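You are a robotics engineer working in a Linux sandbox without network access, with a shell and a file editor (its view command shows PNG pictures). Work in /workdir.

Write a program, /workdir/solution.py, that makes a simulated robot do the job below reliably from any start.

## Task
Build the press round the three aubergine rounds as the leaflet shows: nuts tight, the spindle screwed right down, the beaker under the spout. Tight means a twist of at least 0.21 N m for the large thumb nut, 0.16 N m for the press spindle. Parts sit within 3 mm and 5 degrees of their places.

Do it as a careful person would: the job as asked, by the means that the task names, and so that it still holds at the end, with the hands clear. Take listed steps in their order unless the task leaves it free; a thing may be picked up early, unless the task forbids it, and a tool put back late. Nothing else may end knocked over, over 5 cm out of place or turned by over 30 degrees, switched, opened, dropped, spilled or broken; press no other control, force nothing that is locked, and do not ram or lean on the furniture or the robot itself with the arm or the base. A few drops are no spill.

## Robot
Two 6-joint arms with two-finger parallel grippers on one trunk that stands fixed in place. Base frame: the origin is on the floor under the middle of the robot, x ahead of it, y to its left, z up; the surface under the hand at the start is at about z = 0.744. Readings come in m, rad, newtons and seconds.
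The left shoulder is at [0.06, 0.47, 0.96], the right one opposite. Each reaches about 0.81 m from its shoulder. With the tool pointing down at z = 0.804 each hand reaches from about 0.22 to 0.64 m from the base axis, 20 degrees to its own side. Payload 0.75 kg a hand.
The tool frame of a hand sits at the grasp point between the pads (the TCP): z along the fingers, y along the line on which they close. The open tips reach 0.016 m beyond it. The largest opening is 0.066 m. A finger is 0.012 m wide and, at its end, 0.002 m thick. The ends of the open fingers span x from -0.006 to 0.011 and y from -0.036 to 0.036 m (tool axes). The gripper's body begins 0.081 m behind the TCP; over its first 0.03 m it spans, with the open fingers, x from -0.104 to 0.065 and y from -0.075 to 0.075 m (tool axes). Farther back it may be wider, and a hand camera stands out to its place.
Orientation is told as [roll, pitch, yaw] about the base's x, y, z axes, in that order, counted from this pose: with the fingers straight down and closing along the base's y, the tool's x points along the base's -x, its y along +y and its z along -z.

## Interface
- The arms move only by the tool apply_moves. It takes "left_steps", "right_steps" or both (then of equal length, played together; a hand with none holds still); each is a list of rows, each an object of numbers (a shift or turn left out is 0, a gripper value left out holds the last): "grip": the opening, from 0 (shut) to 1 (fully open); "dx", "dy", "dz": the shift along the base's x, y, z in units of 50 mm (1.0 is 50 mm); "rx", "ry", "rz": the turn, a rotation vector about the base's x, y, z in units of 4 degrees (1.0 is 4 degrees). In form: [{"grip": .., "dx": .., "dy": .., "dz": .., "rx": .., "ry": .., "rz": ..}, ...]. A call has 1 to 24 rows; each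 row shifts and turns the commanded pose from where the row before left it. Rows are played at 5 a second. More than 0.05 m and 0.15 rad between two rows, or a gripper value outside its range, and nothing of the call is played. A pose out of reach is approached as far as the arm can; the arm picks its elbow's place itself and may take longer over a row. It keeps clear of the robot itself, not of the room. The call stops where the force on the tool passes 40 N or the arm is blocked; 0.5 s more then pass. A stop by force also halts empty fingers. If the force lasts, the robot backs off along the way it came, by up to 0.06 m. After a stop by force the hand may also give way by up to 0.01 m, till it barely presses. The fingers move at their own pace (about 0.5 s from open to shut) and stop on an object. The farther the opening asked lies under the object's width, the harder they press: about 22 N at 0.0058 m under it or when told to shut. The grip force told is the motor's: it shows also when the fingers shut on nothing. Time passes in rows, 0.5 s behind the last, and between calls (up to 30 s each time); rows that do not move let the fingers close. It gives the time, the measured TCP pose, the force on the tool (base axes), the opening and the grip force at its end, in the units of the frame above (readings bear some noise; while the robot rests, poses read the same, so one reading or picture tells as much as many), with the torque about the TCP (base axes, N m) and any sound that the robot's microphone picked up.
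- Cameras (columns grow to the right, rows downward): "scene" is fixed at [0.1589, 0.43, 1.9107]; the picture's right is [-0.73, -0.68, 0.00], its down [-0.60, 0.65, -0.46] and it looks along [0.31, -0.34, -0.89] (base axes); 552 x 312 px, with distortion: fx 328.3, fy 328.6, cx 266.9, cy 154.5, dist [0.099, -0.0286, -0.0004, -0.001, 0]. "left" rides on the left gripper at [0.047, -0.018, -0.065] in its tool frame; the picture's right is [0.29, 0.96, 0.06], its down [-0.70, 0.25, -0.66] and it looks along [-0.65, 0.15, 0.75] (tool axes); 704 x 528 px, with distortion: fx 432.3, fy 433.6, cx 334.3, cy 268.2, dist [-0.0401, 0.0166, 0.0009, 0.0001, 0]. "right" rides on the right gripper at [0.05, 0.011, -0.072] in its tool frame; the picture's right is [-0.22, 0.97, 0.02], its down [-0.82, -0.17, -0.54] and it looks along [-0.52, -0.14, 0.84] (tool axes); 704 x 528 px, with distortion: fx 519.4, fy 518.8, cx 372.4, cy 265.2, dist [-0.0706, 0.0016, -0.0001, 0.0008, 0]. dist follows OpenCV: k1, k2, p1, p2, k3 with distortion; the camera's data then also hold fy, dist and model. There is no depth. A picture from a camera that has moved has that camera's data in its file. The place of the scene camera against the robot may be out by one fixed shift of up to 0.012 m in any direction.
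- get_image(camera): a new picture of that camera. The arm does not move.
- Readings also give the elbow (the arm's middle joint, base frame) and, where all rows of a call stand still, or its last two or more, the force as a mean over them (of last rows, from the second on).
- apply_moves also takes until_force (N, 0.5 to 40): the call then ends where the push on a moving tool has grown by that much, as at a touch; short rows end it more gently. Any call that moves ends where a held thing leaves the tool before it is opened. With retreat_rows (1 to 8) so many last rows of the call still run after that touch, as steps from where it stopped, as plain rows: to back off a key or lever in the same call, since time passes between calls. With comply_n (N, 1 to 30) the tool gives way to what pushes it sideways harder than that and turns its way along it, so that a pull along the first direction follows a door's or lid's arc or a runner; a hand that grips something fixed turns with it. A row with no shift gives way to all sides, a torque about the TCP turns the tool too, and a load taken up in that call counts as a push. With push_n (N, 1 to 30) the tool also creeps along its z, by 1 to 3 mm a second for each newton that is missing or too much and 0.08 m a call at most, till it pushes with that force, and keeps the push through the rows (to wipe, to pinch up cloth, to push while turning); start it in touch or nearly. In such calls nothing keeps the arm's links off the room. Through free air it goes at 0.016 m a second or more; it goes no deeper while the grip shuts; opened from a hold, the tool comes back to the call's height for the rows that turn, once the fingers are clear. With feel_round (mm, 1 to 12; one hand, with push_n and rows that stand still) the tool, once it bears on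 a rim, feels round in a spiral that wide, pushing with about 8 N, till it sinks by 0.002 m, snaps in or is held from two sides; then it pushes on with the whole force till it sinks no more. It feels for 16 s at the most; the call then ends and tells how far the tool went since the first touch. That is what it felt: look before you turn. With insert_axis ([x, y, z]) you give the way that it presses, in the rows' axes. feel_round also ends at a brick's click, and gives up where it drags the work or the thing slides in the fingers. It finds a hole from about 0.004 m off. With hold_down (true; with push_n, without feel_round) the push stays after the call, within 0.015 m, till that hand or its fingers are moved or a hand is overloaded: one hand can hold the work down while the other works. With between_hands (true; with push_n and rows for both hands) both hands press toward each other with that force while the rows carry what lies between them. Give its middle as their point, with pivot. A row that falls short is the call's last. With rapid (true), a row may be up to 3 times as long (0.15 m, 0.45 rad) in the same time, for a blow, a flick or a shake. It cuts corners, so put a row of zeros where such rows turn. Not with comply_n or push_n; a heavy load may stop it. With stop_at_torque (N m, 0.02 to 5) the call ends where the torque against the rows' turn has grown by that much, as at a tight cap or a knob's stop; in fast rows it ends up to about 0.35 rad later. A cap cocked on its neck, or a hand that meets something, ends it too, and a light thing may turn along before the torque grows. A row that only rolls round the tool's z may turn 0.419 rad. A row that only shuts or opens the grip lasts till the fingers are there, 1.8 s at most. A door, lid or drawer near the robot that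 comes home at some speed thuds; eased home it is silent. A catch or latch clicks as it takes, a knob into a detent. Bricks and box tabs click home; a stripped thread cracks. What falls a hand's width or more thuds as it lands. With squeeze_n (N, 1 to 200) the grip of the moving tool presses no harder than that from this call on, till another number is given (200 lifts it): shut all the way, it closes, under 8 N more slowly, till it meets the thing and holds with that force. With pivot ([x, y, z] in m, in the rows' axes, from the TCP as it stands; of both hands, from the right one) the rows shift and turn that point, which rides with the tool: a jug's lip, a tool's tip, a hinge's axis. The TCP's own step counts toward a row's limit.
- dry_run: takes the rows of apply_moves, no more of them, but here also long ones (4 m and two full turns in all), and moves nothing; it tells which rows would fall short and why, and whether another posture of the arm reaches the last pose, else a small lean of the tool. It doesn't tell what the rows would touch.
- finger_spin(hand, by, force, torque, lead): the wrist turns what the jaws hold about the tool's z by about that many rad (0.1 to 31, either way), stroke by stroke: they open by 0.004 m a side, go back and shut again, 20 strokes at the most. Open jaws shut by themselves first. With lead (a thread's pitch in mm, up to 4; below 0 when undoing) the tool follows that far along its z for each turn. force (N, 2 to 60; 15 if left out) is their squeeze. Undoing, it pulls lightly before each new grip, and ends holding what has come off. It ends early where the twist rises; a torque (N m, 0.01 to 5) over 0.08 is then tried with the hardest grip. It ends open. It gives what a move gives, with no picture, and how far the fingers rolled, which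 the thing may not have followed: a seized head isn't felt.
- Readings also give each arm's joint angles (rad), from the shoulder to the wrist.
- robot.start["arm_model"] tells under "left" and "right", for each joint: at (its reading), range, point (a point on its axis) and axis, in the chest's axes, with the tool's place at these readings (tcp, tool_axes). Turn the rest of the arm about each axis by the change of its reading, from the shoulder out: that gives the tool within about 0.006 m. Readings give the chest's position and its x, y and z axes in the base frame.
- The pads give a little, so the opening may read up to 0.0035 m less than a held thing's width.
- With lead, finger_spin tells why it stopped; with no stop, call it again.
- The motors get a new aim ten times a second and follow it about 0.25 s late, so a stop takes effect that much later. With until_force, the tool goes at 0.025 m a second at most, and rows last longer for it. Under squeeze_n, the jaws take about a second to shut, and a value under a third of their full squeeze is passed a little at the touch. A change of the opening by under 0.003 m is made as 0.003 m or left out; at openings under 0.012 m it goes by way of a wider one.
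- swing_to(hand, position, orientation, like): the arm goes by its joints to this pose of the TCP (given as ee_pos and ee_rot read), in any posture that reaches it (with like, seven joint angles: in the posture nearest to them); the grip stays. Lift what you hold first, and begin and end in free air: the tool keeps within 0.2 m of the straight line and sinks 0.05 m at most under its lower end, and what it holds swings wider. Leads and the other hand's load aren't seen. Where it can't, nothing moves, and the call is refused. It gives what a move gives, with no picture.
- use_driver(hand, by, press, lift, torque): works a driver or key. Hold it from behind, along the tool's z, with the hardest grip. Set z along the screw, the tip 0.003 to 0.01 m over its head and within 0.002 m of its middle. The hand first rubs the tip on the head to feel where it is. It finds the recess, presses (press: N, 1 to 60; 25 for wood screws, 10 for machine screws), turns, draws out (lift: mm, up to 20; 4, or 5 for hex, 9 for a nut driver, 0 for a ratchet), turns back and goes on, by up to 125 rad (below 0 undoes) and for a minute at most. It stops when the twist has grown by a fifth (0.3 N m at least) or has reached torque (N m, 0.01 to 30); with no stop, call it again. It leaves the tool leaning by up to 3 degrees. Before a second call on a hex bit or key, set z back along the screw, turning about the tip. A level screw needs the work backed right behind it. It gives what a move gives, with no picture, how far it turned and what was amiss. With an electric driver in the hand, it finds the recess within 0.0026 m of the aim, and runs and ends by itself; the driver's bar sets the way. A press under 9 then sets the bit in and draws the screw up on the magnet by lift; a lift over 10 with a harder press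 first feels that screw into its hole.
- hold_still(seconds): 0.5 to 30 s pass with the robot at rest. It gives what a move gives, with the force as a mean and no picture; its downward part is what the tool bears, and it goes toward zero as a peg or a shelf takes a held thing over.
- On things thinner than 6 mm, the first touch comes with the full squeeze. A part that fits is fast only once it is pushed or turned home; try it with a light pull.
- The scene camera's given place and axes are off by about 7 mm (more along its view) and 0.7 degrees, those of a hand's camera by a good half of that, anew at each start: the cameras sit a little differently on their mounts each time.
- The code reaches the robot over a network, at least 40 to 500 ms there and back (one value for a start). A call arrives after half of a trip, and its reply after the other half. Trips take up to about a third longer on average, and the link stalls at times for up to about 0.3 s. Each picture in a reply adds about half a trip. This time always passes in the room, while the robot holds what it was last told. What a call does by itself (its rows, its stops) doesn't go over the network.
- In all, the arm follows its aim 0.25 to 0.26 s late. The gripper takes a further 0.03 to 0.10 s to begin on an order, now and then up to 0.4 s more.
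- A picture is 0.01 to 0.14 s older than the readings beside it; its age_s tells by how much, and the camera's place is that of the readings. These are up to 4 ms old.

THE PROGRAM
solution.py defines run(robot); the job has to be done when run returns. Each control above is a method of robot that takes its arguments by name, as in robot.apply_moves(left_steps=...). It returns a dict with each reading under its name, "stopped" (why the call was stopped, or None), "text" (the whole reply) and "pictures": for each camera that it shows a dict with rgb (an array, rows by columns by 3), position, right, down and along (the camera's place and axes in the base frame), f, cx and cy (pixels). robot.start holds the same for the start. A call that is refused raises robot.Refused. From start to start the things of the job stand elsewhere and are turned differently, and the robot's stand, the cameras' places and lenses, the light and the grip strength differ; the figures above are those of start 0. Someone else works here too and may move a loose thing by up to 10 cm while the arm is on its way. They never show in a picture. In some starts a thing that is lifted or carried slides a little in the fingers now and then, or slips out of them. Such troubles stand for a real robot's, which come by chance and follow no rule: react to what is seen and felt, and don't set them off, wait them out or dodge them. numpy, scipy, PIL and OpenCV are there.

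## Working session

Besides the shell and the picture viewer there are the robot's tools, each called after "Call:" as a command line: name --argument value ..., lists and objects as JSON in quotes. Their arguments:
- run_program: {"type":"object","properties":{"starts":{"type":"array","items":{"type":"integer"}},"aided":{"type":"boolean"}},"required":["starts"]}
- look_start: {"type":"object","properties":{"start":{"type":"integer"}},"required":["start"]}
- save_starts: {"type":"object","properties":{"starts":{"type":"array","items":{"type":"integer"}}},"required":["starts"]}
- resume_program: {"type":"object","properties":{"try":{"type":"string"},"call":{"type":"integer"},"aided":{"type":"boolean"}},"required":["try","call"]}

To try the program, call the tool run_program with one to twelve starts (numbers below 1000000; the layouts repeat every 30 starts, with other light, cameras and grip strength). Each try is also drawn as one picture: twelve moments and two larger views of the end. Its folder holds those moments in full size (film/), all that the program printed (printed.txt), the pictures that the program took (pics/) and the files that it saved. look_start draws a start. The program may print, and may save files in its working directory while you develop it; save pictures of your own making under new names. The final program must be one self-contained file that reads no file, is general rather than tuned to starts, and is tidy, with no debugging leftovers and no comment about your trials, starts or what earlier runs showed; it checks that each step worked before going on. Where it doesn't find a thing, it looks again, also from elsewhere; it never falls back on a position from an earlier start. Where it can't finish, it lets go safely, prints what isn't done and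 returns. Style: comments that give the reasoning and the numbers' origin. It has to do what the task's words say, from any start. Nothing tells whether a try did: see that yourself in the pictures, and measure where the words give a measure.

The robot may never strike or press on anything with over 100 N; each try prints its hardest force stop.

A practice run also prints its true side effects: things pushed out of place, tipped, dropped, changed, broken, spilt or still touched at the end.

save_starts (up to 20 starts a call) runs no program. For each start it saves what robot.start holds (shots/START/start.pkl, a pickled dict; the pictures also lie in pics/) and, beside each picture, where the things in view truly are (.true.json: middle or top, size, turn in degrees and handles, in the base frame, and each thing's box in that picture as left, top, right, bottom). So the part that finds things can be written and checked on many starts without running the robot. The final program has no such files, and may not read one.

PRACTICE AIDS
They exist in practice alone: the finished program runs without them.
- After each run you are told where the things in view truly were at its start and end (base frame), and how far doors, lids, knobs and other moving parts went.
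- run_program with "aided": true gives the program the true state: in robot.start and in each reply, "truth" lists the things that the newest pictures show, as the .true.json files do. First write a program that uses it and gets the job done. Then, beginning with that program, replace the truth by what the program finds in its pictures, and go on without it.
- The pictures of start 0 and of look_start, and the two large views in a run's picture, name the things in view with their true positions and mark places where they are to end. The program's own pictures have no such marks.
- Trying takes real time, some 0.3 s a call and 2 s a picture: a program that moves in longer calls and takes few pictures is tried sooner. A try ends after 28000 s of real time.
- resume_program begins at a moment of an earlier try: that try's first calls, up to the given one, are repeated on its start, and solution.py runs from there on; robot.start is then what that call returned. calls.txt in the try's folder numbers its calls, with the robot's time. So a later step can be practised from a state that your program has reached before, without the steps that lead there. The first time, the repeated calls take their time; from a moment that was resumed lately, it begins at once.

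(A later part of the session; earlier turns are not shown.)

```bash
cd /workdir && cat src/10_geometry.py src/20_shapes.py
```

```text
import itertools
from functools import cache, cached_property

import cv2
import numpy as np
from scipy.optimize import least_squares
from scipy.spatial.transform import Rotation

MM = 0.001
DEG = np.pi / 180
EX, EY, UP = np.eye(3)


# ---------------------------------------------------------------- geometry

def frame(R=None, p=(0, 0, 0)):
    T = np.eye(4)
    if R is not None:
        T[:3, :3] = R
    T[:3, 3] = p
    return T


def shift(x=0.0, y=0.0, z=0.0):
    return frame(None, (x, y, z))


def rot(v):
    return cv2.Rodrigues(np.array(v, float))[0]


def rotvec(R):
    return Rotation.from_matrix(R[:3, :3]).as_rotvec()


def turn(axis, angle):
    return frame(rot(np.multiply(axis, angle)))


def inv(T):
    return frame(T[:3, :3].T, -T[:3, :3].T @ T[:3, 3])


def put(T, points):
    return np.asarray(points, float) @ T[:3, :3].T + T[:3, 3]


def nudged(T, x):
    """T shifted by x[:3] and turned by x[3:] about its own origin, in the outer axes."""
    return frame(rot(x[3:6]) @ T[:3, :3], T[:3, 3] + x[:3])


def gap(A, B):
    """The nudge that takes B to A."""
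    return np.r_[A[:3, 3] - B[:3, 3], rotvec(A[:3, :3] @ B[:3, :3].T)]


def norm(v):
    return np.linalg.norm(v, axis=-1)


def unit(v):
    return v / (np.linalg.norm(v, axis=-1, keepdims=True) + 1e-12)


def dot(a, b):
    return (a * b).sum(-1, keepdims=True)


def heading(v):
    return np.arctan2(v[1], v[0])


def wrap(angle, period=2 * np.pi):
    return (angle + period / 2) % period - period / 2


def angle_between(a, b):
    return np.arctan2(norm(np.cross(a, b)), a @ b)


def ngon(n, apothem):
    a = (np.arange(n) - 0.5) * 2 * np.pi / n
    return np.c_[np.cos(a), np.sin(a)] * apothem / np.cos(np.pi / n)


def rectangle(x, y):
    (x0, x1), (y0, y1) = sorted(x), sorted(y)
    return [(x0, y0), (x1, y0), (x1, y1), (x0, y1)]


class Shape:
    """Convex solids and the edges that a camera sees of them. Built in mm, kept in m."""

    def __init__(self, scale=1.0, step=2.5):
        self.mm = scale * MM
        self.step = step
        self.rows = np.zeros((0, 15))
        self.solids = []
        self.corners = []

    def count(self, length):
        return max(1, round(length / self.step))

    def _add(self, points, tangent, face_a, face_b, bevel, radius, weight):
        n = len(points)
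        axes = [np.broadcast_to(v, (n, 3)) for v in (tangent, face_a, face_b)]
        rest = np.tile([bevel * self.mm, radius * self.mm, weight], (n, 1))
        self.rows = np.r_[self.rows, np.hstack([points * self.mm, *axes, rest])]

    def line(self, a, b, face_a=UP, face_b=UP, bevel=0, weight=1, radius=0):
        a, b = np.array(a, float), np.array(b, float)
        n = self.count(norm(b - a))
        points = a + np.outer((np.arange(n) + 0.5) / n, b - a)
        self._add(points, unit(b - a), face_a, face_b, bevel, radius, weight)
        return self

    def circle(self, r, z, at=(0, 0), face=1, wall=0, bevel=0, weight=1):
        """A round edge of an upper (face 1) or lower face; its wall looks out (1), in (-1) or isn't seen."""
        n = max(20, self.count(2 * np.pi * r))
        a = np.arange(n) * 2 * np.pi / n
        out = np.c_[np.cos(a), np.sin(a), 0 * a]
        self._add(out * r + [*at, z], np.cross(UP, out), UP * face, out * wall if wall else UP * face,
                  bevel, 0, weight)
        return self

    def loft(self, low, high, bevel=0, top=1, foot=1, sides=1):
        """The solid between two level polygons; top, foot and sides weigh its edges."""
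        low, high = np.array(low, float), np.array(high, float)
        walls = unit(np.cross(np.roll(low, -1, 0) - low, high - low))
        offsets = np.r_[dot(walls, low)[:, 0], high[0, 2], -low[0, 2]]
        self.solids.append(np.c_[np.r_[walls, [UP, -UP]], offsets * self.mm])
        self.corners.append(np.r_[low, high] * self.mm)
        for i in range(len(low)):
            if top:
                self.line(high[i - 1], high[i], UP, walls[i - 1], bevel, top)
            if foot:
                self.line(low[i - 1], low[i], -UP, walls[i - 1], bevel, foot)
            if sides:
                self.line(low[i], high[i], walls[i - 1], walls[i], bevel, sides)
        return self

    def prism(self, outline, z0, z1, **edges):
        return self.loft([(*p, z0) for p in outline], [(*p, z1) for p in outline], **edges)

    def box(self, x, y, z, **edges):
        return self.prism(rectangle(x, y), *z, **edges)

    def block(self, x, y, z):
        return self.box(x, y, z, top=0, foot=0, sides=0)

    def cylinder(self, r, z0, z1, at=(0, 0), bevel=0, top=1, foot=1, sides=1):
        self.prism(ngon(16, r * 0.99) + at, z0, z1, top=0, foot=0, sides=0)
        if top:
            self.circle(r, z1, at, 1, 1, bevel, top)
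        if foot:
            self.circle(r, z0, at, -1, 1, bevel, foot)
        if sides:
            for side in (1, -1):
                self.line([*at, z0], [*at, z1], weight=sides, radius=side * r)
        return self

    def join(self, other, T, weight=1.0):
        R = T[:3, :3]
        rows = other.rows.copy()
        rows[:, :12] = (rows[:, :12].reshape(-1, 3) @ R.T).reshape(-1, 12)
        rows[:, :3] += T[:3, 3]
        rows[:, 14] *= weight
        self.rows = np.r_[self.rows, rows[rows[:, 14] > 0]]
        for planes, corners in zip(other.solids, other.corners):
            normals = planes[:, :3] @ R.T
            self.solids.append(np.c_[normals, planes[:, 3] + normals @ T[:3, 3]])
            self.corners.append(put(T, corners))
        return self

    def edges(self, eye):
        """Edge points as seen from eye, their tangents and weights (0 where they face away)."""
        P, T, A, B = (self.rows[:, i:i + 3] for i in (0, 3, 6, 9))
        bevel, radius = self.rows[:, 12:13], self.rows[:, 13:14]
        sight = eye - P
        sees_a, sees_b = dot(sight, A) > 0, dot(sight, B) > 0
        across = sight - T * dot(sight, T)
        far = norm(across)[:, None] + 1e-9
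        aside = np.cross(T, across) / far
        # A rounded edge shows its middle as a crease, but its grazing line as an outline.
        middle = unit(A + B)
        out = np.where(sees_a & sees_b, middle, aside * np.sign(dot(aside, middle)))
        P = P + bevel * (out - (A + B) / (1 + dot(A, B)))
        # The outline of a round wall is where the sight grazes it.
        k = np.clip(radius / far, -0.99, 0.99)
        P = P + radius * (aside * np.sqrt(1 - k * k) + across / far * k)
        soft = sees_a & sees_b & (bevel > 0.8 * MM)
        weight = (sees_a | sees_b | (radius != 0)) * np.where(soft, 0.25, 1.0)
        return P, T, weight[:, 0] * self.rows[:, 14]

    def hides(self, points, eye, grow):
        """Which of the points lie behind this shape, grown by so much, as seen from eye."""
        hidden = np.zeros(len(points), bool)
        ray = unit(points - eye)
        for planes, corners in zip(self.solids, self.corners):
            middle = corners.mean(0)
            reach = norm(corners - middle).max() + abs(grow)
            near = np.flatnonzero((middle - eye) @ (middle - eye) - (ray @ (middle - eye)) ** 2 < reach ** 2)
            if len(near):
                a = points[near] @ planes[:, :3].T - planes[:, 3] - grow
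                b = eye @ planes[:, :3].T - planes[:, 3] - grow
                t = a / (a - b + 1e-12)
                enter = np.where(a > 0, np.where(b > 0, 2, t), 0).max(1)
                leave = np.where((a <= 0) & (b > 0), t, 1).min(1)
                hidden[near] |= enter < leave
        return hidden

    def holds(self, points):
        """Which of the points lie inside this shape."""
        return np.any([(points @ planes[:, :3].T < planes[:, 3]).all(-1) for planes in self.solids], 0)
# ---------------------------------------------------------------- the things
# Sizes are in mm, measured in pictures of a full-size kit; all parts of a kit share one scale.

class Body:
    def __init__(self, shape, T):
        self.shape, self.T = shape, T


POST_Y, POST_TOP, STUD_TOP = 85, 188, 226.1
BLOCK_TOP, SLOT_BOTTOM, FLOOR = 62, 57, 72


def base_shape(scale):
    """The origin is under the middle of the foot, the spout points along -x."""
    shape = Shape(scale, 3)
    shape.box((-61.8, 61.8), (-99.8, 99.8), (0.6, 8.5), bevel=2)
    shape.box((-119.1, -61), (-29.7, 29.7), (0.6, 3.5), bevel=1)
    shape.cylinder(27, 8.5, 47.5, top=0, foot=0, sides=0)
    shape.cylinder(65.9, 47.5, 68.1, bevel=1).circle(62.6, 68.1)
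    shape.prism(ngon(8, 56.8), 68.1, FLOOR, foot=0, sides=0)
    shape.box((-78, -64), (-7.9, 7.9), (48.4, 55.9), bevel=1.5)
    for k in range(8):
        slot = put(turn(UP, k * np.pi / 4), [(*p, FLOOR) for p in rectangle((39.45, 52.6), (-13.55, 13.55))])
        for i in range(4):
            shape.line(slot[i - 1], slot[i])
    for side in (1, -1):
        shape.box((-15.7, 15.7), (side * 69, side * 99.4), (8.5, BLOCK_TOP), bevel=1.5, foot=0.2, top=0.5)
        shape.cylinder(7.9, BLOCK_TOP, POST_TOP, (0, side * POST_Y), bevel=1, foot=0)
        shape.cylinder(3.75, POST_TOP, STUD_TOP, (0, side * POST_Y), bevel=1, foot=0)
    return shape


BOARD = 12


def board_shape(scale):
    """The board with its racks, pegs and stand, and the leaflet behind it. The origin is the press's place."""
    shape = Shape(scale, 5).box((-139.3, 199.7), (-439.2, 439.2), (-BOARD, 0), bevel=1.5, foot=0.3)
    for x in (-91.6, -23.5):
        for side in (1, -1):
            shape.box((x + side * 7.2, x + side * 14.7), (158.8, 380.1), (0, 16))
        shape.block((x - 7, x + 7), (146.6, 165), (0, 16)).block((x - 7, x + 7), (374, 392.3), (0, 16))
    for y in (-344.4, -404.4):
        shape.cylinder(7.1, 0, 13.6, (5.2, y))
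    shape.cylinder(16.7, 0, 38.6, (140.7, 344.6)).circle(6.7, 38.6, (140.7, 344.6))
    low, high = ([(*p, z) for p in rectangle(x, (-218, 218))] for x, z in (((215, 400), -BOARD), ((325, 400), 305)))
    return shape.loft(low, high, top=0, foot=0, sides=0)


def hoop_shape(scale):
    shape = Shape(scale)
    outer, inner = ngon(20, 58.4), ngon(20, 54.7)
    for k in range(20):
        shape.prism([inner[k - 1], outer[k - 1], outer[k], inner[k]], 0, 14, top=0, foot=0, sides=0)
    for z, face in ((13.8, 1), (0.2, -1)):
        shape.circle(58.7, z, face=face, wall=1).circle(54.7, z, face=face, wall=-1)
        shape.circle(8.7, z, (0, POST_Y), face).circle(8.7, z, (0, -POST_Y), face)
    return shape.box((-14.9, 14.9), (56, 99.8), (0.2, 13.8)).box((-14.9, 14.9), (-56, -99.8), (0.2, 13.8))


def crossbar_shape(scale):
    shape = Shape(scale).box((-15.9, 15.9), (-103, 103), (0.1, 15.9))
    for (z, face), (y, r) in itertools.product(((15.9, 1), (0.1, -1)), ((0, 6.6), (POST_Y, 4.5), (-POST_Y, 4.5))):
        shape.circle(r, z, (0, y), face)
    return shape


def spindle_shape(scale):
    shape = Shape(scale, 1.5).cylinder(5.6, 0, 36, bevel=1, top=0).cylinder(9.6, 36, 40)
    return shape.cylinder(6, 40, 59.5, top=0.5, foot=0.5).prism(ngon(8, 20.2), 59.5, 73, bevel=0.7)


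def finger_section(z, x0, x1, inner, outer, taper):
    return [(x0, inner, z), (x1, inner, z), (x1 - taper, outer, z), (x0 + taper, outer, z)]


def fingers_shape(opening):
    """Both fingers in the tool frame. Only their ends bear edges: these show the camera where it sits."""
    tip = finger_section(15.8, -1.6, 8.95, 0.27, 0.4, 0)
    pad = finger_section(-10, -9.9, 17.1, 2.3, 12.8, 3.5)
    knuckle = finger_section(-42, -22, 29, 3, 31, 5)
    root = finger_section(-70, -24, 29, 3, 42, 3)
    finger = Shape(step=1).loft(pad, tip, foot=0)
    finger.loft(knuckle, pad, top=0, foot=0, sides=0).loft(root, knuckle, top=0, foot=0, sides=0)
    out = shift(y=opening / 2)
    return Shape(step=1).join(finger, out).join(finger, np.diag([1.0, -1, 1, 1]) @ out)


@cache
def hand_shape(opening_mm):
    """The fingers, their rail, the bracket, the camera and the wrist."""
    shape = fingers_shape(opening_mm * MM)
    shape.block((-30, 32), (-77, 77), (-100, -68)).block((-107, -20), (-25, 25), (-138, -90))
    return shape.block((28, 70), (-32, 32), (-95, -52)).block((-32, 36), (-36, 36), (-225, -100))
```

```bash
cd /workdir && cat src/30_vision.py src/35_finding.py
```

```text
# ---------------------------------------------------------------- pictures

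WAYS = 8                    # edges are sorted into so many directions
SPREADS = (7, 3, 1)         # px by which an edge may miss, from the rough search to the fine one
UNSEEN = 0.2                # what an edge scores where the camera can't tell


def doubled_slopes(image):
    """The squared slope with its angle doubled, so that the colours add up whichever side is the brighter."""
    gx, gy = (cv2.Sobel(image, -1, *order, scale=1 / 8) for order in ((1, 0), (0, 1)))
    parts = [cv2.transform(part, np.ones((1, 3), np.float32)) for part in (gx * gx - gy * gy, 2 * gx * gy)]
    return cv2.GaussianBlur(cv2.merge(parts), (0, 0), 0.7)


class Picture:
    """A picture with the lens's distortion taken out, and the camera's pose T."""

    def __init__(self, data):
        rgb = np.asarray(data["rgb"], np.uint8)
        self.K = np.array([[data["f"], 0, data["cx"]], [0, data.get("fy", data["f"]), data["cy"]], [0, 0, 1]])
        lens = np.array(data.get("dist", np.zeros(5)), float)
        maps = cv2.initUndistortRectifyMap(self.K, lens, None, self.K, rgb.shape[1::-1], cv2.CV_32FC1)
        self.rgb = cv2.remap(rgb, *maps, cv2.INTER_CUBIC, borderMode=cv2.BORDER_REPLICATE)
        u, _, vt = np.linalg.svd(np.c_[data["right"], data["down"], data["along"]])
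        self.T = frame(u @ vt, data["position"])
        self.screens = []       # what stood in the way when it was taken, and has moved since
        self.cover(Shape(), self.T)

    @property
    def eye(self):
        return self.T[:3, 3]

    def pixels(self, points):
        Q = (points - self.eye) @ self.T[:3, :3]
        return Q[..., :2] / np.maximum(Q[..., 2:], 1 * MM) * self.K.diagonal()[:2] + self.K[:2, 2]

    def pixel_rates(self, points, origin):
        """How the points' pixels move as they are nudged about origin: n x 6 x 2."""
        moves = np.concatenate([np.broadcast_to(np.eye(3), (len(points), 3, 3)),
                                np.cross(np.eye(3), (points - origin)[:, None])], 1)
        return (self.pixels(points[:, None] + 1e-6 * moves) - self.pixels(points)[:, None]) / 1e-6

    def cells(self, pixels):
        rows, columns = self.free.shape
        return (np.clip(pixels[..., 1] + 0.5, 0, rows - 1).astype(np.int32),
                np.clip(pixels[..., 0] + 0.5, 0, columns - 1).astype(np.int32))

    def shows(self, points):
        return self.free[self.cells(self.pixels(points))] > 0

    def cover(self, shape, T):
        """Mark the picture's rim, and what the shape hides, as unusable."""
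        self.free = np.pad(np.ones(np.subtract(self.rgb.shape[:2], 6), np.uint8), 3)
        for corners in shape.corners:
            P = put(T, corners)
            P = np.concatenate([P + (P[:, None] - P) * k for k in np.linspace(0, 0.5, 6)]).reshape(-1, 3)
            hull = cv2.convexHull(np.clip(self.pixels(P), -9000, 9000).astype(np.int32))
            cv2.fillConvexPoly(self.free, hull, 0)
            cv2.polylines(self.free, [hull], True, 0, 9)

    @cached_property
    def smooth(self):
        return cv2.GaussianBlur(self.rgb.astype(np.float32), (0, 0), 0.7)

    @cached_property
    def slopes(self):
        """Size and direction of the colour's change at each pixel."""
        a, b = cv2.split(doubled_slopes(self.smooth))
        return np.sqrt(np.hypot(a, b)), np.arctan2(b, a) / 2

    @cached_property
    def grain(self):
        """The slope that noise alone gives: most of a picture is plain."""
        return max(0.5, float(np.percentile(self.slopes[0][::4, ::4], 40)))

    @cached_property
    def light(self):
        return float(np.median(self.rgb.max(2)[self.free > 0]))

    @cached_property
    def edge_maps(self):
        """For each spread and direction: how clear an edge there is near each pixel, of 255."""
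        size, angle = self.slopes
        y, x = np.indices(size.shape, np.float32)
        clear = 255 * self.free * size ** 2 / (size ** 2 + (3.5 * self.grain) ** 2)
        for way in (1, -1):
            clear *= size >= cv2.remap(size, x + way * np.cos(angle), y + way * np.sin(angle), cv2.INTER_LINEAR)
        at = clear > 40
        thin = np.zeros((WAYS, *size.shape), np.uint8)
        for k in range(WAYS):
            thin[k][at] = clear[at] * np.clip(2 - 1.7 * abs(wrap(angle[at] * WAYS / np.pi - k, WAYS)), 0, 1)
        maps = []
        for spread in SPREADS:
            disc = cv2.getStructuringElement(cv2.MORPH_ELLIPSE, (2 * spread + 1,) * 2)
            wide = np.array([cv2.GaussianBlur(cv2.dilate(m, disc), (0, 0), 0.2 + 0.45 * spread) for m in thin])
            # In clutter, edges run every way and prove little.
            clutter = (wide.sum(0, np.uint16) // (2 * WAYS)).astype(np.uint8)
            maps.append(np.where(self.free, wide - np.minimum(wide, clutter), np.uint8(255 * UNSEEN)))
        return maps

    def nearest_edges(self, pixels, normals, reach):
        """For each pixel: how far along its normal the likeliest edge lies, and how clear it is."""
        steps = np.arange(-reach - 2, reach + 3)
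        line = (pixels[:, None] + normals[:, None] * steps[:, None]).astype(np.float32)
        along = np.float32(normals[:, None, ::-1] * [1, -1])
        colours = sum(cv2.remap(self.smooth, line + along * k, None, cv2.INTER_LINEAR) for k in (-2, 0, 2)) / 3
        slope = norm(colours[:, 2:] - colours[:, :-2]) / 2 / self.grain
        slope *= cv2.remap(self.free, line[:, 1:-1], None, cv2.INTER_NEAREST)
        a, b, c = slope[:, :-2], slope[:, 1:-1], slope[:, 2:]
        offsets = steps[2:-2] + np.clip((a - c) / (2 * a - 4 * b + 2 * c - 1e-6), -0.5, 0.5)
        clear = ((b > a) & (b >= c) & (a * c > 0) & (b > 2)) * b / (b + 6)
        best = np.arange(len(pixels)), (clear * np.exp(-(offsets / reach) ** 2)).argmax(1)
        return offsets[best], clear[best]


class Outline:
    """The edges of a body that a picture should show, if the body is where it is thought to be."""

    def __init__(self, picture, body, others=()):
        eye = put(inv(body.T), picture.eye)
        P, T, weight = body.shape.edges(eye)
        points = put(body.T, P)
        seen = np.flatnonzero((weight > 0) & picture.shows(points))
        lifted = P[seen] + unit(eye - P[seen]) * 2 * body.shape.rows[seen, 12:13]
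        seen = seen[~body.shape.hides(lifted, eye, -0.8 * MM)]
        for other in (*others, *picture.screens):
            if other is not body and len(seen):
                there = inv(other.T)
                seen = seen[~other.shape.hides(put(there, points[seen]), put(there, picture.eye), 0.3 * MM)]
        self.picture = picture
        self.points, self.weight = points[seen], weight[seen]
        self.share = self.weight.sum() / (weight.sum() + 1e-9)
        self.pixels = picture.pixels(self.points)
        along = picture.pixels(self.points + T[seen] @ body.T[:3, :3].T * body.shape.step * MM) - self.pixels
        self.normals = unit(along)[:, ::-1] * [1, -1]
        # Points that crowd within a few pixels tell the same thing.
        self.weight = self.weight * np.minimum(norm(along) / 4, 1)
        self.ways = np.round(heading(self.normals.T) * WAYS / np.pi).astype(int) % WAYS

    def scores(self, pixels, level):
        clear = self.picture.edge_maps[level][(self.ways, *self.picture.cells(pixels))]
        return clear @ self.weight / 255

    def thin_out(self, most):
        keep = slice(None, None, len(self.points) // most + 1)
        self.points, self.weight = self.points[keep], self.weight[keep] * keep.step
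        self.pixels, self.normals, self.ways = self.pixels[keep], self.normals[keep], self.ways[keep]
        return self


def doubt(shifts, turns, axes=np.eye(3), lever=(0, 0, 0)):
    """A root of a pose's covariance, from mm and degrees; lever leads from the point it turns about to its origin."""
    sizes = np.r_[np.broadcast_to(shifts, 3) * MM, np.broadcast_to(turns, 3) * DEG]
    root = np.kron(np.eye(2), axes[:3, :3]) * sizes
    root[:3, 3:] = np.cross(root[3:, 3:].T, lever).T
    return root


def agreement(pictures, body, others=()):
    """How well the pictures show the body's edges (0 to 1), and from how many points that is judged."""
    outlines = [Outline(picture, body, others) for picture in pictures]
    count = sum(o.weight.sum() for o in outlines)
    return sum(o.scores(o.pixels, -1) for o in outlines) / (count + 3), count


def search(pictures, body, spread, others=(), tries=1500):
    """Move the body to the pose within its doubt whose edges show best: many tries, of which the best breed."""
    outlines = [Outline(picture, body, others).thin_out(260) for picture in pictures]
    count = sum(o.weight.sum() for o in outlines)
    if count < 5:
        return
    rates = [np.einsum("nkp,kj->jnp", o.picture.pixel_rates(o.points, body.T[:3, 3]), spread).reshape(6, -1)
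             for o in outlines]
    stacked = np.hstack(rates)
    moved = 2 * stacked @ stacked.T / stacked.shape[1]
    random = np.random.default_rng(0)
    x = random.normal(size=(tries, 6))
    for level, px in ((0, 4), (0, 3), (1, 2), (1, 1.3), (1, 0.8), (2, 0.5), (2, 0.3)):
        score = sum(o.scores(np.float32(x @ J).reshape(len(x), -1, 2) + np.float32(o.pixels), level)
                    for o, J in zip(outlines, rates)) / count
        best = x[np.argsort(0.004 * (x * x).sum(1) - score)[:tries // 40]]
        step = np.linalg.cholesky(np.linalg.inv(3 * moved / px ** 2 + 6 * np.eye(6)))
        x = np.r_[best, np.repeat(best, 12, 0) + random.normal(size=(12 * len(best), 6)) @ step.T]
    body.T = nudged(body.T, spread @ best[0])


def refine(pictures, bodies, priors, others=(), reaches=(5, 4, 3, 2, 2)):
    """Fit edges by least squares. priors maps each picture or body that may move to (pose, doubt).

    Returns the information that the pictures gave, six rows for each of them.
    """
    slot = {mover: slice(6 * i, 6 * i + 6) for i, mover in enumerate(priors)}
    size = 6 * len(slot)
    for reach in reaches:
        J, offsets, weights = np.zeros((0, size)), np.zeros(0), np.zeros(0)
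        for picture, body in itertools.product(pictures, bodies):
            outline = Outline(picture, body, [*bodies, *others])
            if len(outline.points):
                offset, clear = picture.nearest_edges(outline.pixels, outline.normals, reach)
                rows = np.zeros((len(offset), size))
                for mover, sign in ((body, 1), (picture, -1)):
                    if mover in slot:
                        rates = picture.pixel_rates(outline.points, mover.T[:3, 3])
                        rows[:, slot[mover]] = sign * np.einsum("nkp,np->nk", rates, outline.normals)
                J, offsets, weights = np.r_[J, rows], np.r_[offsets, offset], np.r_[weights, clear * outline.weight]
        stiff, pull = np.zeros((size, size)), np.zeros(size)
        for mover, (T, spread) in priors.items():
            at = slot[mover]
            stiff[at, at] = np.linalg.inv(spread @ spread.T)
            pull[at] = stiff[at, at] @ gap(T, mover.T)
        x = np.zeros(size)
        for tolerance in (0.6 * reach, 0.45 * reach, 0.45 * reach):
            trust = weights / (1 + ((offsets - J @ x) / tolerance) ** 2) ** 2
            information = J.T @ (J * trust[:, None])
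            x = np.linalg.solve(information + stiff, J.T @ (trust * offsets) + pull)
        for mover in priors:
            mover.T = nudged(mover.T, x[slot[mover]])
    return information


def match(pictures, body, spread, others=(), tries=1500):
    """Find the body's pose within its doubt. Tells how well it then shows."""
    before = body.T
    search(pictures, body, spread, others, tries)
    refine(pictures, [body], {body: (before, spread)}, others, (3, 3, 2, 2))
    return agreement(pictures, body, others)[0]
class Plan:
    """Level edges as on a drawing from above, layer by layer: an edge in a layer shows there from every side."""
    CELL, LAYER = 2 * MM, 3 * MM

    def __init__(self, pictures, low, high):
        self.pictures, self.low = pictures, np.array(low)
        self.size = np.ceil((high - self.low) / self.CELL).astype(int)
        self.layers = {}

    def layer(self, index):
        """Edges as complex numbers (how clear, and twice the direction), and how dark it is there."""
        if index not in self.layers:
            total, views = np.zeros((*self.size, 3), np.float32), np.full(self.size, 0.5, np.float32)
            fine = self.CELL / 2
            sheet = np.array([[0, fine, self.low[0] - fine / 2], [fine, 0, self.low[1] - fine / 2],
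                              [0, 0, index * self.LAYER], [0, 0, 1]])
            x, y = (self.low[k] + self.CELL * np.arange(self.size[k], dtype=np.float32) for k in (0, 1))
            for picture in self.pictures:
                H = picture.K @ (inv(picture.T) @ sheet)[:3]
                flat, free = (cv2.warpPerspective(image, H, 2 * self.size[::-1], flags=cv2.WARP_INVERSE_MAP | 1)
                              for image in (picture.smooth, picture.free))
                edges = doubled_slopes(flat)
                edges /= (cv2.magnitude(*cv2.split(edges)) + (4 * picture.grain) ** 2)[..., None]
                drop = (picture.eye[2] - index * self.LAYER) ** 2
                steep = drop / (drop + (x[:, None] - picture.eye[0]) ** 2 + (y - picture.eye[1]) ** 2)
                weight = np.float32(free[::2, ::2] * steep ** 2)
                dark = np.clip(2.2 - 2.5 * flat[::2, ::2].max(2) / picture.light, 0, 1)
                edges = cv2.resize(edges, self.size[::-1], interpolation=cv2.INTER_AREA)
                total += np.dstack([edges, dark]) * weight[..., None]
                views += weight
            a, b, dark = cv2.split(cv2.GaussianBlur(total / views[..., None], (0, 0), 0.6))
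            self.layers[index] = a + np.complex64(1j) * b, cv2.blur(dark, (5, 5))
        return self.layers[index]

    def under(self, point):
        """The layer of a point of a part, and the slices that pair the part's places with the point's."""
        i, j, k = np.round(point / [self.CELL, self.CELL, self.LAYER]).astype(int)
        rows, columns = self.size
        return (self.layer(k), np.s_[max(-i, 0):rows - i, max(-j, 0):columns - j],
                np.s_[max(i, 0):rows + i, max(j, 0):columns + j])

    def places(self, kind, rests, grounds, most):
        """The likeliest poses of a part that rests in one of the given ways, at any heading, with their scores."""
        best, which, poses = np.zeros(self.size, np.float32), np.zeros(self.size, int), []
        for rest in rests:
            lying, eye = Shape().join(kind.shape, rest), np.array([1e-4, 1e-4, 10])
            points, tangents, weights = lying.edges(eye)
            seen = np.flatnonzero((weights > 0) & (abs(tangents[:, 2]) < 0.7) & ~lying.hides(points, eye, -1.2 * MM))
            seen = np.random.default_rng(0).permutation(seen)[:70]
            points, ways = points[seen], np.exp(2j * heading(tangents[seen].T))
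            step = min(15 * DEG, 3.5 * MM / norm(points[:, :2]).max())
            for yaw, ground in itertools.product(np.arange(0, kind.period(rest) + 1e-9, step), grounds):
                T = shift(z=ground) @ turn(UP, yaw)
                total = np.zeros(self.size, np.complex64)
                for point, way in zip(put(T, points), np.complex64(ways * np.exp(2j * yaw) / len(ways))):
                    (edges, _), here, there = self.under(point)
                    total[here] += edges[there] * way
                score = total.real
                if kind.black is not None:
                    (_, dark), here, there = self.under(put(T @ rest, kind.black))
                    score[here] *= 0.3 + 1.7 * dark[there]
                which[score > best] = len(poses)
                best = np.maximum(best, score)
                poses.append(T @ rest)
        peaks = np.argwhere(best == cv2.dilate(best, np.ones((9, 9))))
        peaks = peaks[np.argsort(-best[tuple(peaks.T)])[:most]]
        return [(best[i, j], shift(*self.low + self.CELL * np.array([i, j])) @ poses[which[i, j]]) for i, j in peaks]


def red_ring(picture, height):
    """Where a picture best shows the press's tray, a red ring round a grey floor, at about that height."""
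    cell = 3 * MM
    grid = np.moveaxis(np.mgrid[0.3:0.8:cell, -0.35:0.4:cell, height:height + 0.5], 0, -1)[:, :, 0]
    flat = cv2.remap(picture.smooth, np.float32(picture.pixels(grid)), None, cv2.INTER_LINEAR) + 8
    radius = norm(np.moveaxis(np.mgrid[-22:23, -22:23], 0, -1)) * cell
    ring, floor = abs(radius - 54 * MM) < 9 * MM, radius < 32 * MM
    redness = np.log(flat[..., 0] / flat[..., 1])
    # The least red quarter of the ring counts, so that a red bar doesn't pass for it.
    quarter = ring * np.outer(*[np.arange(45) < 23] * 2)
    quarters = [cv2.filter2D(redness, -1, np.rot90(quarter / quarter.sum(), k).copy()) for k in range(4)]
    score = np.min(quarters, 0) - 0.7 * cv2.filter2D(redness, -1, floor / floor.sum())
    return grid[np.unravel_index((score * picture.shows(grid)).argmax(), score.shape)]
```

```bash
cd /workdir && cat src/40_kinematics.py src/50_arms.py src/60_room.py
```

```text
# ---------------------------------------------------------------- the arms' build (from arm_model)

UPPER_ARM, FOREARM, HAND, KINK = 0.30586, 0.3, 0.19975, 0.19597
# The joints are kept off their stops, off a straight elbow and off a straight wrist.
LOWEST = np.array([-1.45, -0.7, 0.48, -1.7, 0.25, -2.95])
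HIGHEST = np.array([1.45, 1.19, 2.3, 1.7, 2.1, 2.95])
DOWN = np.diag([-1.0, 1, -1])
WIDEST = 0.066


def about(axis, angles):
    R = np.zeros((*np.shape(angles), 3, 3))
    i, j = (axis + 1) % 3, (axis + 2) % 3
    R[..., axis, axis] = 1
    R[..., i, i] = R[..., j, j] = np.cos(angles)
    R[..., j, i] = np.sin(angles)
    R[..., i, j] = -R[..., j, i]
    return R


def frames(R, p):
    T = np.zeros((*np.broadcast_shapes(R.shape[:-2], np.shape(p)[:-1]), 4, 4))
    T[..., :3, :3], T[..., :3, 3], T[..., 3, 3] = R, p, 1
    return T


def leaned(toward, lean, roll=0.0):
    """Tool axes with the fingers leaning from straight down toward a heading."""
    return about(2, toward) @ about(1, -lean) @ DOWN @ about(2, roll)


def links(shoulder, q):
    """Elbow, wrist and tool axes for the joints (waist, shoulder, elbow, roll, pitch, roll)."""
    waist = about(2, q[..., 0])
    elbow = shoulder + UPPER_ARM * (waist @ about(1, q[..., 1] + KINK - np.pi / 2))[..., 0]
    forearm = waist @ about(1, q[..., 1] + q[..., 2] - np.pi / 2)
    axes = forearm @ about(0, q[..., 3]) @ about(1, q[..., 4]) @ about(0, q[..., 5]) @ about(1, np.pi / 2)
    return elbow, elbow + FOREARM * forearm[..., 0], axes


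def forward(shoulder, q):
    _, wrist, axes = links(shoulder, q)
    return frames(axes, wrist + HAND * axes[..., 2])


def joint_rates(q):
    """How the tool shifts and turns with each joint: 6 x 6."""
    T = forward(0, np.r_[q + 1e-6 * np.eye(6), [q]])
    spin = T[:6, :3, :3] @ T[6, :3, :3].T
    return np.c_[T[:6, :3, 3] - T[6, :3, 3], spin[:, [2, 0, 1], [1, 2, 0]]].T / 1e-6


def backward(shoulder, T):
    """The joints for tool poses, elbow up and wrist bent down. Out of reach, the arm comes out straight."""
    x, y, z = np.moveaxis(T[..., :3, 3] - HAND * T[..., :3, 2] - shoulder, -1, 0)
    cosine = (x * x + y * y + z * z - UPPER_ARM ** 2 - FOREARM ** 2) / (2 * UPPER_ARM * FOREARM)
    bend = np.arccos(np.clip(cosine, -1, 1))
    rise = np.arctan2(z, np.hypot(x, y)) + np.arctan2(FOREARM * np.sin(bend), UPPER_ARM + FOREARM * np.cos(bend))
    waist = np.arctan2(y, x)
    W = about(1, rise - bend) @ about(2, -waist) @ T[..., :3, :3] @ about(1, -np.pi / 2)
    return np.stack([waist, np.pi / 2 - KINK - rise, bend + KINK, np.arctan2(W[..., 1, 0], -W[..., 2, 0]),
                     np.arccos(np.clip(W[..., 0, 0], -1, 1)), np.arctan2(W[..., 0, 1], W[..., 0, 2])], -1)


def leeway(q):
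    """How far (rad) the joints are from their limits; below 0 the pose can't be held."""
    return np.minimum(q - LOWEST, HIGHEST - q).min(-1)
# ---------------------------------------------------------------- driving the arms

# Friction leaves each joint so far (rad) behind its aim, whichever way it last went; measured in small steps.
SLACK = np.array([2, 17, 7.5, 3, 4.5, 2.7]) / 1000
# Each joint also sags by so much (rad) per m of the hand's lever, and the shoulder's slack grows with that lever.
SAG = np.array([0, 46, 16, 28, 25, 0]) / 1000
# How far an arm may be from its drawing: joint zeros, the shoulder's seat, the camera's seat (m, rad).
FAULT_SIZES = np.r_[20, 8, 6, 40, 40, 50, [1.5] * 3, [8] * 3, [0.6] * 3, [4] * 3] / 1000


class Arm:
    def __init__(self, rig, side):
        start = rig.robot.start
        self.rig, self.side = rig, side
        self.sign = 1 if side == "left" else -1
        self.shoulder = np.add(start["chest position"], start["arm_model"][side]["point"][1])
        self.faults = np.zeros(18)
        self.held = self.hold = None        # the part in the fingers, and its pose in the tool frame
        self.read(start)
        self.way, self.bias, self.slack = np.zeros(6), np.zeros(6), SLACK.copy()
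        self.aim = self.q + self.lag(self.q)
        self.lag_doubt = np.diag(np.r_[[0.002] * 3, [0.005] * 3, 0.2 * SLACK, 0.15 * SLACK] ** 2)
        self.told_mount = inv(self.told) @ Picture(start["pictures"][side]).T
        self.mount = self.told_mount

    def read(self, reply):
        turned = Rotation.from_euler("xyz", reply[self.side + "_ee_rot"]).as_matrix()
        self.told = frame(turned @ DOWN, reply[self.side + "_ee_pos"])
        self.q = backward(self.shoulder, self.told)
        self.opening = reply[self.side + "_opening"]
        if self.held:
            self.held.T = self.T @ self.hold

    @property
    def other(self):
        return self.rig.arms[self.sign > 0]

    def body(self):
        elbow, wrist, _ = links(self.shoulder, self.q)
        along = unit(wrist - elbow)
        across = unit(np.cross(UP, along))
        forearm = Shape().block((-40, 300), (-38, 38), (-35, 35))
        shape = Shape().join(hand_shape(round(self.opening / MM)), self.T, 0)
        return Body(shape.join(forearm, frame(np.c_[along, across, np.cross(along, across)], elbow)), np.eye(4))

    def true_pose(self, q, faults=None):
        faults = self.faults if faults is None else faults
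        return nudged(shift(*self.shoulder), faults[6:12]) @ forward(0, q + faults[:6])

    def joints(self, T):
        return backward(0, inv(nudged(shift(*self.shoulder), self.faults[6:12])) @ T) - self.faults[:6]

    def camera(self, faults=None):
        """The camera in the tool frame."""
        return nudged(np.eye(4), (self.faults if faults is None else faults)[12:]) @ self.mount

    @property
    def T(self):
        return self.true_pose(self.q)

    def look(self):
        picture = Picture(self.rig.robot.get_image(camera=self.side)["pictures"][self.side])
        self.q = backward(self.shoulder, picture.T @ inv(self.told_mount))
        picture.arm, picture.q, picture.opening = self, self.q, self.opening
        picture.screens = [self.other.body()]
        return self.place_camera(picture)

    def place_camera(self, picture):
        tool = self.true_pose(picture.q)
        picture.T = tool @ self.camera()
        picture.cover(fingers_shape(picture.opening), tool)
        return picture

    def find_mount(self, pictures):
        """The open fingers, dark in every picture, show where the camera truly sits."""
        light = np.percentile([picture.rgb.max(2) for picture in pictures], 75, axis=0)
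        shadow = np.minimum(light, np.percentile(light, 22) + 60)
        data = self.rig.robot.start["pictures"][self.side]
        picture = Picture({**data, "rgb": np.dstack([shadow] * 3), "dist": np.zeros(5)})
        picture.T, picture.grain = self.told_mount, 1.5
        fingers, spread = Body(fingers_shape(WIDEST), np.eye(4)), doubt(4.5, 0.25)
        search([picture], fingers, spread, tries=12000)
        refine([picture], [fingers], {fingers: (np.eye(4), spread)}, reaches=(10, 6, 4, 3, 2))
        picture.T = self.mount = inv(fingers.T) @ self.told_mount
        picture.cover(fingers.shape, np.eye(4))
        self.in_view = picture.shows        # for points in the tool frame

    def lag(self, q):
        lever = joint_rates(q)[2]
        return self.bias + SAG * lever + self.way * self.slack * [1, 0.1 - 1.9 * lever[1], 1, 1, 1, 1]

    def aims(self, path):
        """What to ask of the joints so that they follow the path in spite of their friction."""
        # A joint with next to nothing to do is left in the middle of its slack, where nothing stirs it.
        busy = abs(np.array(path) - self.q).max(0) > np.array([0.5, 0.6, 1, 2, 1.5, 2]) / 1000
        out, last, self.way = [], self.q, np.zeros(6)
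        for q in path:
            moves = busy & (abs(q - last) > 0.0004)
            self.way = np.where(moves, np.sign(q - last), self.way)
            last = np.where(moves, q, last)
            out.append(q + self.lag(q))
        return out

    def learn_lag(self, travel):
        """A Kalman filter for the commanded pose, the sag and the slack, after a move through free air.

        Each call lands some 0.5 mm off at random, and leaves the commanded pose 0.3 mm further astray.
        """
        to_joints = np.linalg.pinv(joint_rates(self.q))
        travel = min(travel, 1)
        self.lag_doubt += np.diag(np.r_[[0.0003] * 3, [0.0005] * 3, 0.4 * travel * SLACK, 0.15 * travel * SLACK] ** 2)
        seen = np.c_[-to_joints, np.eye(6), np.diag(self.way)]
        scatter = to_joints @ doubt(0.45, 0.14)
        noise = scatter @ scatter.T + np.diag((0.0005 + self.slack * (self.way == 0)) ** 2)
        gain = self.lag_doubt @ seen.T @ np.linalg.inv(seen @ self.lag_doubt @ seen.T + noise)
        change = gain @ (self.aim - self.q - self.lag(self.q))
        self.lag_doubt -= gain @ seen @ self.lag_doubt
        self.aim = self.aim + to_joints @ change[:6]
        self.bias += change[6:12]
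        self.slack = np.clip(self.slack + change[12:], 0.4 * SLACK, 1.8 * SLACK)

    def rows(self, aims):
        rows = []
        for aim in aims:
            whole = gap(forward(0, aim), forward(0, self.aim))
            count = int(max(norm(whole[:3]) / 0.042, norm(whole[3:]) / 0.125, abs(aim - self.aim).max() / 0.2)) + 1
            poses = [forward(0, q) for q in np.linspace(self.aim, aim, count + 1)]
            for a, b in zip(poses, poses[1:]):
                step = gap(b, a) / np.repeat([0.05, 4 * DEG], 3)
                rows.append(dict(zip(("dx", "dy", "dz", "rx", "ry", "rz"), map(float, step))))
            self.aim = aim
        return rows

    def line(self, T, step, start=None):
        """Joints along the straight way to T, so far apart."""
        start = self.T if start is None else start
        whole = gap(T, start)
        count = int(max(norm(whole[:3]), 0.2 * norm(whole[3:])) / step) + 1
        return [self.joints(nudged(start, whole * k / count)) for k in range(1, count + 1)]

    def follow(self, path, **how):
        return self.rig.play({self: path}, **how)

    def go(self, T, step=0.012, **how):
        path = self.line(T, step)
        return self.follow(path + path[-1:], **how)

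    def grip(self, width, **how):
        return self.rig.call("apply_moves", **{self.side + "_steps": [{"grip": width / WIDEST}]}, **how)


class Rig:
    def __init__(self, robot):
        self.robot = robot
        self.arms = self.left, self.right = Arm(self, "left"), Arm(self, "right")

    def call(self, control, **arguments):
        reply = getattr(self.robot, control)(**arguments)
        for arm in self.arms:
            arm.read(reply)
        self.reply = reply
        return reply

    def play(self, paths, width=None, touching=False, **options):
        """Lead arms along joint paths together. Tells whether they got through without a stop."""
        before = {arm: arm.q for arm in paths}
        rows = {arm.side + "_steps": arm.rows(arm.aims(path)) for arm, path in paths.items()}
        length = max(map(len, rows.values()))
        for steps in rows.values():
            steps += [{"dx": 0.0}] * (length - len(steps))
            if width is not None:
                steps[0]["grip"] = width / WIDEST
        for first in range(0, length, 24):
            reply = self.call("apply_moves", **{k: steps[first:first + 24] for k, steps in rows.items()}, **options)
            if reply["stopped"]:
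                for arm in paths:
                    arm.aim = arm.q.copy()
                    arm.lag_doubt[:6, :6] += doubt(4, 0.6) ** 2
                return False
        if not touching:
            for arm in paths:
                arm.learn_lag(abs(arm.q - before[arm]).max())
        return True

    def scene(self):
        return Picture(self.robot.get_image(camera="scene")["pictures"]["scene"])


def fit_faults(arms, press, sightings):
    """Set both arms' faults and the press's pose so that all pictures agree. Returns the press's size factor.

    Each sighting is a picture, the press's pose in its camera's frame, and the information on that pose.
    """
    weights = []
    for picture, _, information in sightings:
        # Beside the picture's own noise, an arm's pose is good to 0.4 mm and 0.1 degrees at the camera.
        noise = doubt(0.4, 0.1, lever=press.T[:3, 3] - picture.eye)
        weights.append(np.linalg.inv(np.linalg.cholesky(noise @ noise.T + 6 * np.linalg.inv(information + np.eye(6)))))
    # The press stands level, and that fixes the frame.
    sizes = np.r_[0.03, 0.03, 0.03, 0.0001, 0.0001, 0.2, 0.05, FAULT_SIZES, FAULT_SIZES]

    def misfits(x):
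        x, out = x * sizes, []
        for (picture, seen, _), weight in zip(sightings, weights):
            faults = x[7:].reshape(2, -1)[arms.index(picture.arm)]
            camera = picture.arm.true_pose(picture.q, faults) @ picture.arm.camera(faults)
            out.append(weight @ gap(camera @ frame(seen[:3, :3], seen[:3, 3] * (1 + x[6])), nudged(press.T, x[:6])))
        return np.array(out)

    x = np.zeros(len(sizes))
    for tolerance in (100, 20, 6, 6, 6):
        now = misfits(x)
        trust = 1 / (1 + (norm(now)[:, None] / tolerance) ** 2)
        J = np.array([((misfits(x + 1e-4 * d) - now) * trust).ravel() for d in np.eye(len(x))]).T / 1e-4
        x -= np.linalg.solve(J.T @ J + np.eye(len(x)), J.T @ (now * trust).ravel() + x)
    x *= sizes
    press.T = nudged(press.T, x[:6])
    for arm, faults in zip(arms, x[7:].reshape(2, -1)):
        arm.faults = faults
    return 1 + x[6]
# ---------------------------------------------------------------- keeping clear

def skin(solids, step):
    """Points all over the solids, which are given by their corners, about step apart."""
    def between(a, b):
        return np.linspace(a, b, int(norm(b - a).max() / step * 1.5) + 2)

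    points = []
    for corners in solids:
        low, high = np.split(corners, 2)
        for rings in (between(low, high), between(low, low.mean(0)), between(high, high.mean(0))):
            points.append(between(rings, np.roll(rings, 1, 1)).reshape(-1, 3))
    points = np.concatenate(solids + points)
    return points[np.unique(np.round(points / step), axis=0, return_index=True)[1]]


@cache
def hand_points(opening_mm):
    """Points on the fingertips and on the rest of the hand, in the tool frame; closer where it is slim."""
    solids = hand_shape(opening_mm).corners
    tips, fingers, body = solids[0:6:3], solids[1:3] + solids[4:6], solids[6:]
    return np.concatenate([*tips, skin(tips, 5 * MM)]), np.r_[skin(fingers, 11 * MM), skin(body, 17 * MM)]


class Heights:
    """A map of how high things reach. A pose that clears it can also be come to from straight above."""
    CELL, CORNER, SIZE = 1.5 * MM, np.array([0.1, -0.7]), (570, 1000)
    MARGINS = (0, 1.5, 3, 6, 12)        # mm

    def __init__(self, bodies, ground):
        self.map = np.full(self.SIZE, ground, np.float32)
        for body in bodies:
            placed = Shape().join(body.shape, body.T, 0)
            for planes, corners in zip(placed.solids, placed.corners):
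                self.stamp(planes, corners)

    def cells(self, points):
        index = ((points[..., :2] - self.CORNER) / self.CELL + 0.5).astype(np.int32)
        return tuple(np.clip(index[..., k], 0, self.SIZE[k] - 1) for k in (0, 1))

    def stamp(self, planes, corners):
        patch = tuple(slice(index.min(), index.max() + 1) for index in self.cells(corners))
        xy = np.moveaxis(np.mgrid[patch], 0, -1) * self.CELL + self.CORNER
        up = planes[:, 2] >= 0
        z = (planes[:, 3] + 0.3 * MM - xy @ planes[:, :2].T) / (planes[:, 2] + np.where(up, 1e-6, -1e-6))
        top = z[..., up].min(-1)
        self.map[patch] = np.maximum(self.map[patch], top * (top > z[..., ~up].max(-1)))

    @cached_property
    def grown(self):
        sizes = [2 * round(margin * MM / self.CELL) + 1 for margin in self.MARGINS]
        return np.dstack([cv2.dilate(self.map, cv2.getStructuringElement(cv2.MORPH_ELLIPSE, (size, size))) + margin * MM
                          for size, margin in zip(sizes, self.MARGINS)])

    def clearance(self, poses, points):
        """For each pose, the widest margin (mm) that the points keep; -1 where they touch."""
        kept = np.zeros(len(poses), int)
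        for first in range(0, len(poses), 200):
            T = poses[first:first + 200]
            P = points @ T[:, :3, :3].transpose(0, 2, 1) + T[:, None, :3, 3]
            kept[first:first + 200] = (self.grown[self.cells(P)] < P[..., 2:]).all(1).sum(1)
        return np.array([-1, *self.MARGINS])[kept]


def sweep(a, b):
    """Joints from a to b at the pace of a brisk move, a left out."""
    count = int(abs((b - a) / [0.06, 0.06, 0.09, 0.11, 0.11, 0.12]).max()) + 1
    return np.linspace(a, b, count + 1)[1:]


def raised(arm, q, height):
    """The same tool axes with the TCP at least so high, drawn in as far as the reach asks."""
    T = arm.true_pose(q)
    T[2, 3] = max(T[2, 3], height)
    inward = unit((arm.shoulder - T[:3, 3] + HAND * T[:3, 2]) * [1, 1, 0])
    options = arm.joints(frames(T[:3, :3], T[:3, 3] + np.outer(np.arange(0, 0.3, 0.005), inward)))
    return options[np.argmax(leeway(options) >= min(leeway(q), 0.05) - 1e-6)]


def route(arm, goal, heights):
    """A clear path of joints to the goal: straight if it can be, else up, over and down."""
    load = [put(arm.hold, arm.held.kind.points)] if arm.held else []
    points = np.concatenate([*hand_points(round(arm.opening / MM)), *load])
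    ends = arm.true_pose(np.array([arm.q, goal]))[:, :3, 3]
    best = None
    for lift in (0, 0.04, 0.08, 0.13, 0.19, 0.26, 0.34):
        height = min(ends[:, 2].min() + lift, 1.13)
        stops = [arm.q, *[raised(arm, arm.q, z) for z in ((ends[0, 2] + height) / 2, height)],
                 *[raised(arm, goal, z) for z in (height, (ends[1, 2] + height) / 2)], goal]
        path = np.concatenate([[arm.q]] + [sweep(a, b) for a, b in zip(stops, stops[1:]) if abs(a - b).max() > 1e-5])
        fine = np.linspace(path[:-1], path[1:], 3, endpoint=False).reshape(-1, 6)
        poses = arm.true_pose(fine)
        # Near its ends the way may be as tight as they are; in between the arm cuts corners and needs room.
        needed = np.minimum(12, norm(poses[:, None, :3, 3] - ends).min(1) / (5 * MM) - 2)
        cramped = np.maximum(needed - heights.clearance(shift(z=-4 * MM) @ poses, points), 0).sum()
        if best is None or cramped < best[0]:
            best = cramped, path
        if cramped == 0:
            break
    path = np.r_[best[1], [goal]]
    return [*path[1:-2], *(goal + (path[-3:][0] - goal) * k for k in (0.4, 0.1, 0, 0))]


def viewpoints(arm, target, distance, heights):
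    """Clear poses from which the target shows just past the fingertips, and their lines of sight."""
    eye = arm.camera()[:3, 3]
    sight = unit(np.array([0.016, 0, 0.016]) - eye)
    ahead = heading(target - arm.shoulder)
    toward, lean, roll, far = (grid.ravel() for grid in np.meshgrid(
        ahead + np.arange(-60, 61, 30) * DEG, np.arange(-20, 61, 10) * DEG, np.arange(-160, 161, 40) * DEG,
        distance * np.array([1, 1.2, 1.45])))
    R = leaned(toward, lean, roll)
    poses = frames(R, target - R @ eye - far[:, None] * (R @ sight))
    poses = poses[leeway(arm.joints(poses)) > 0.08]
    poses = poses[heights.clearance(shift(z=-10 * MM) @ poses, np.concatenate(hand_points(66))[::2]) >= 12]
    return poses, target - (poses @ np.r_[eye, 1])[:, :3]
```

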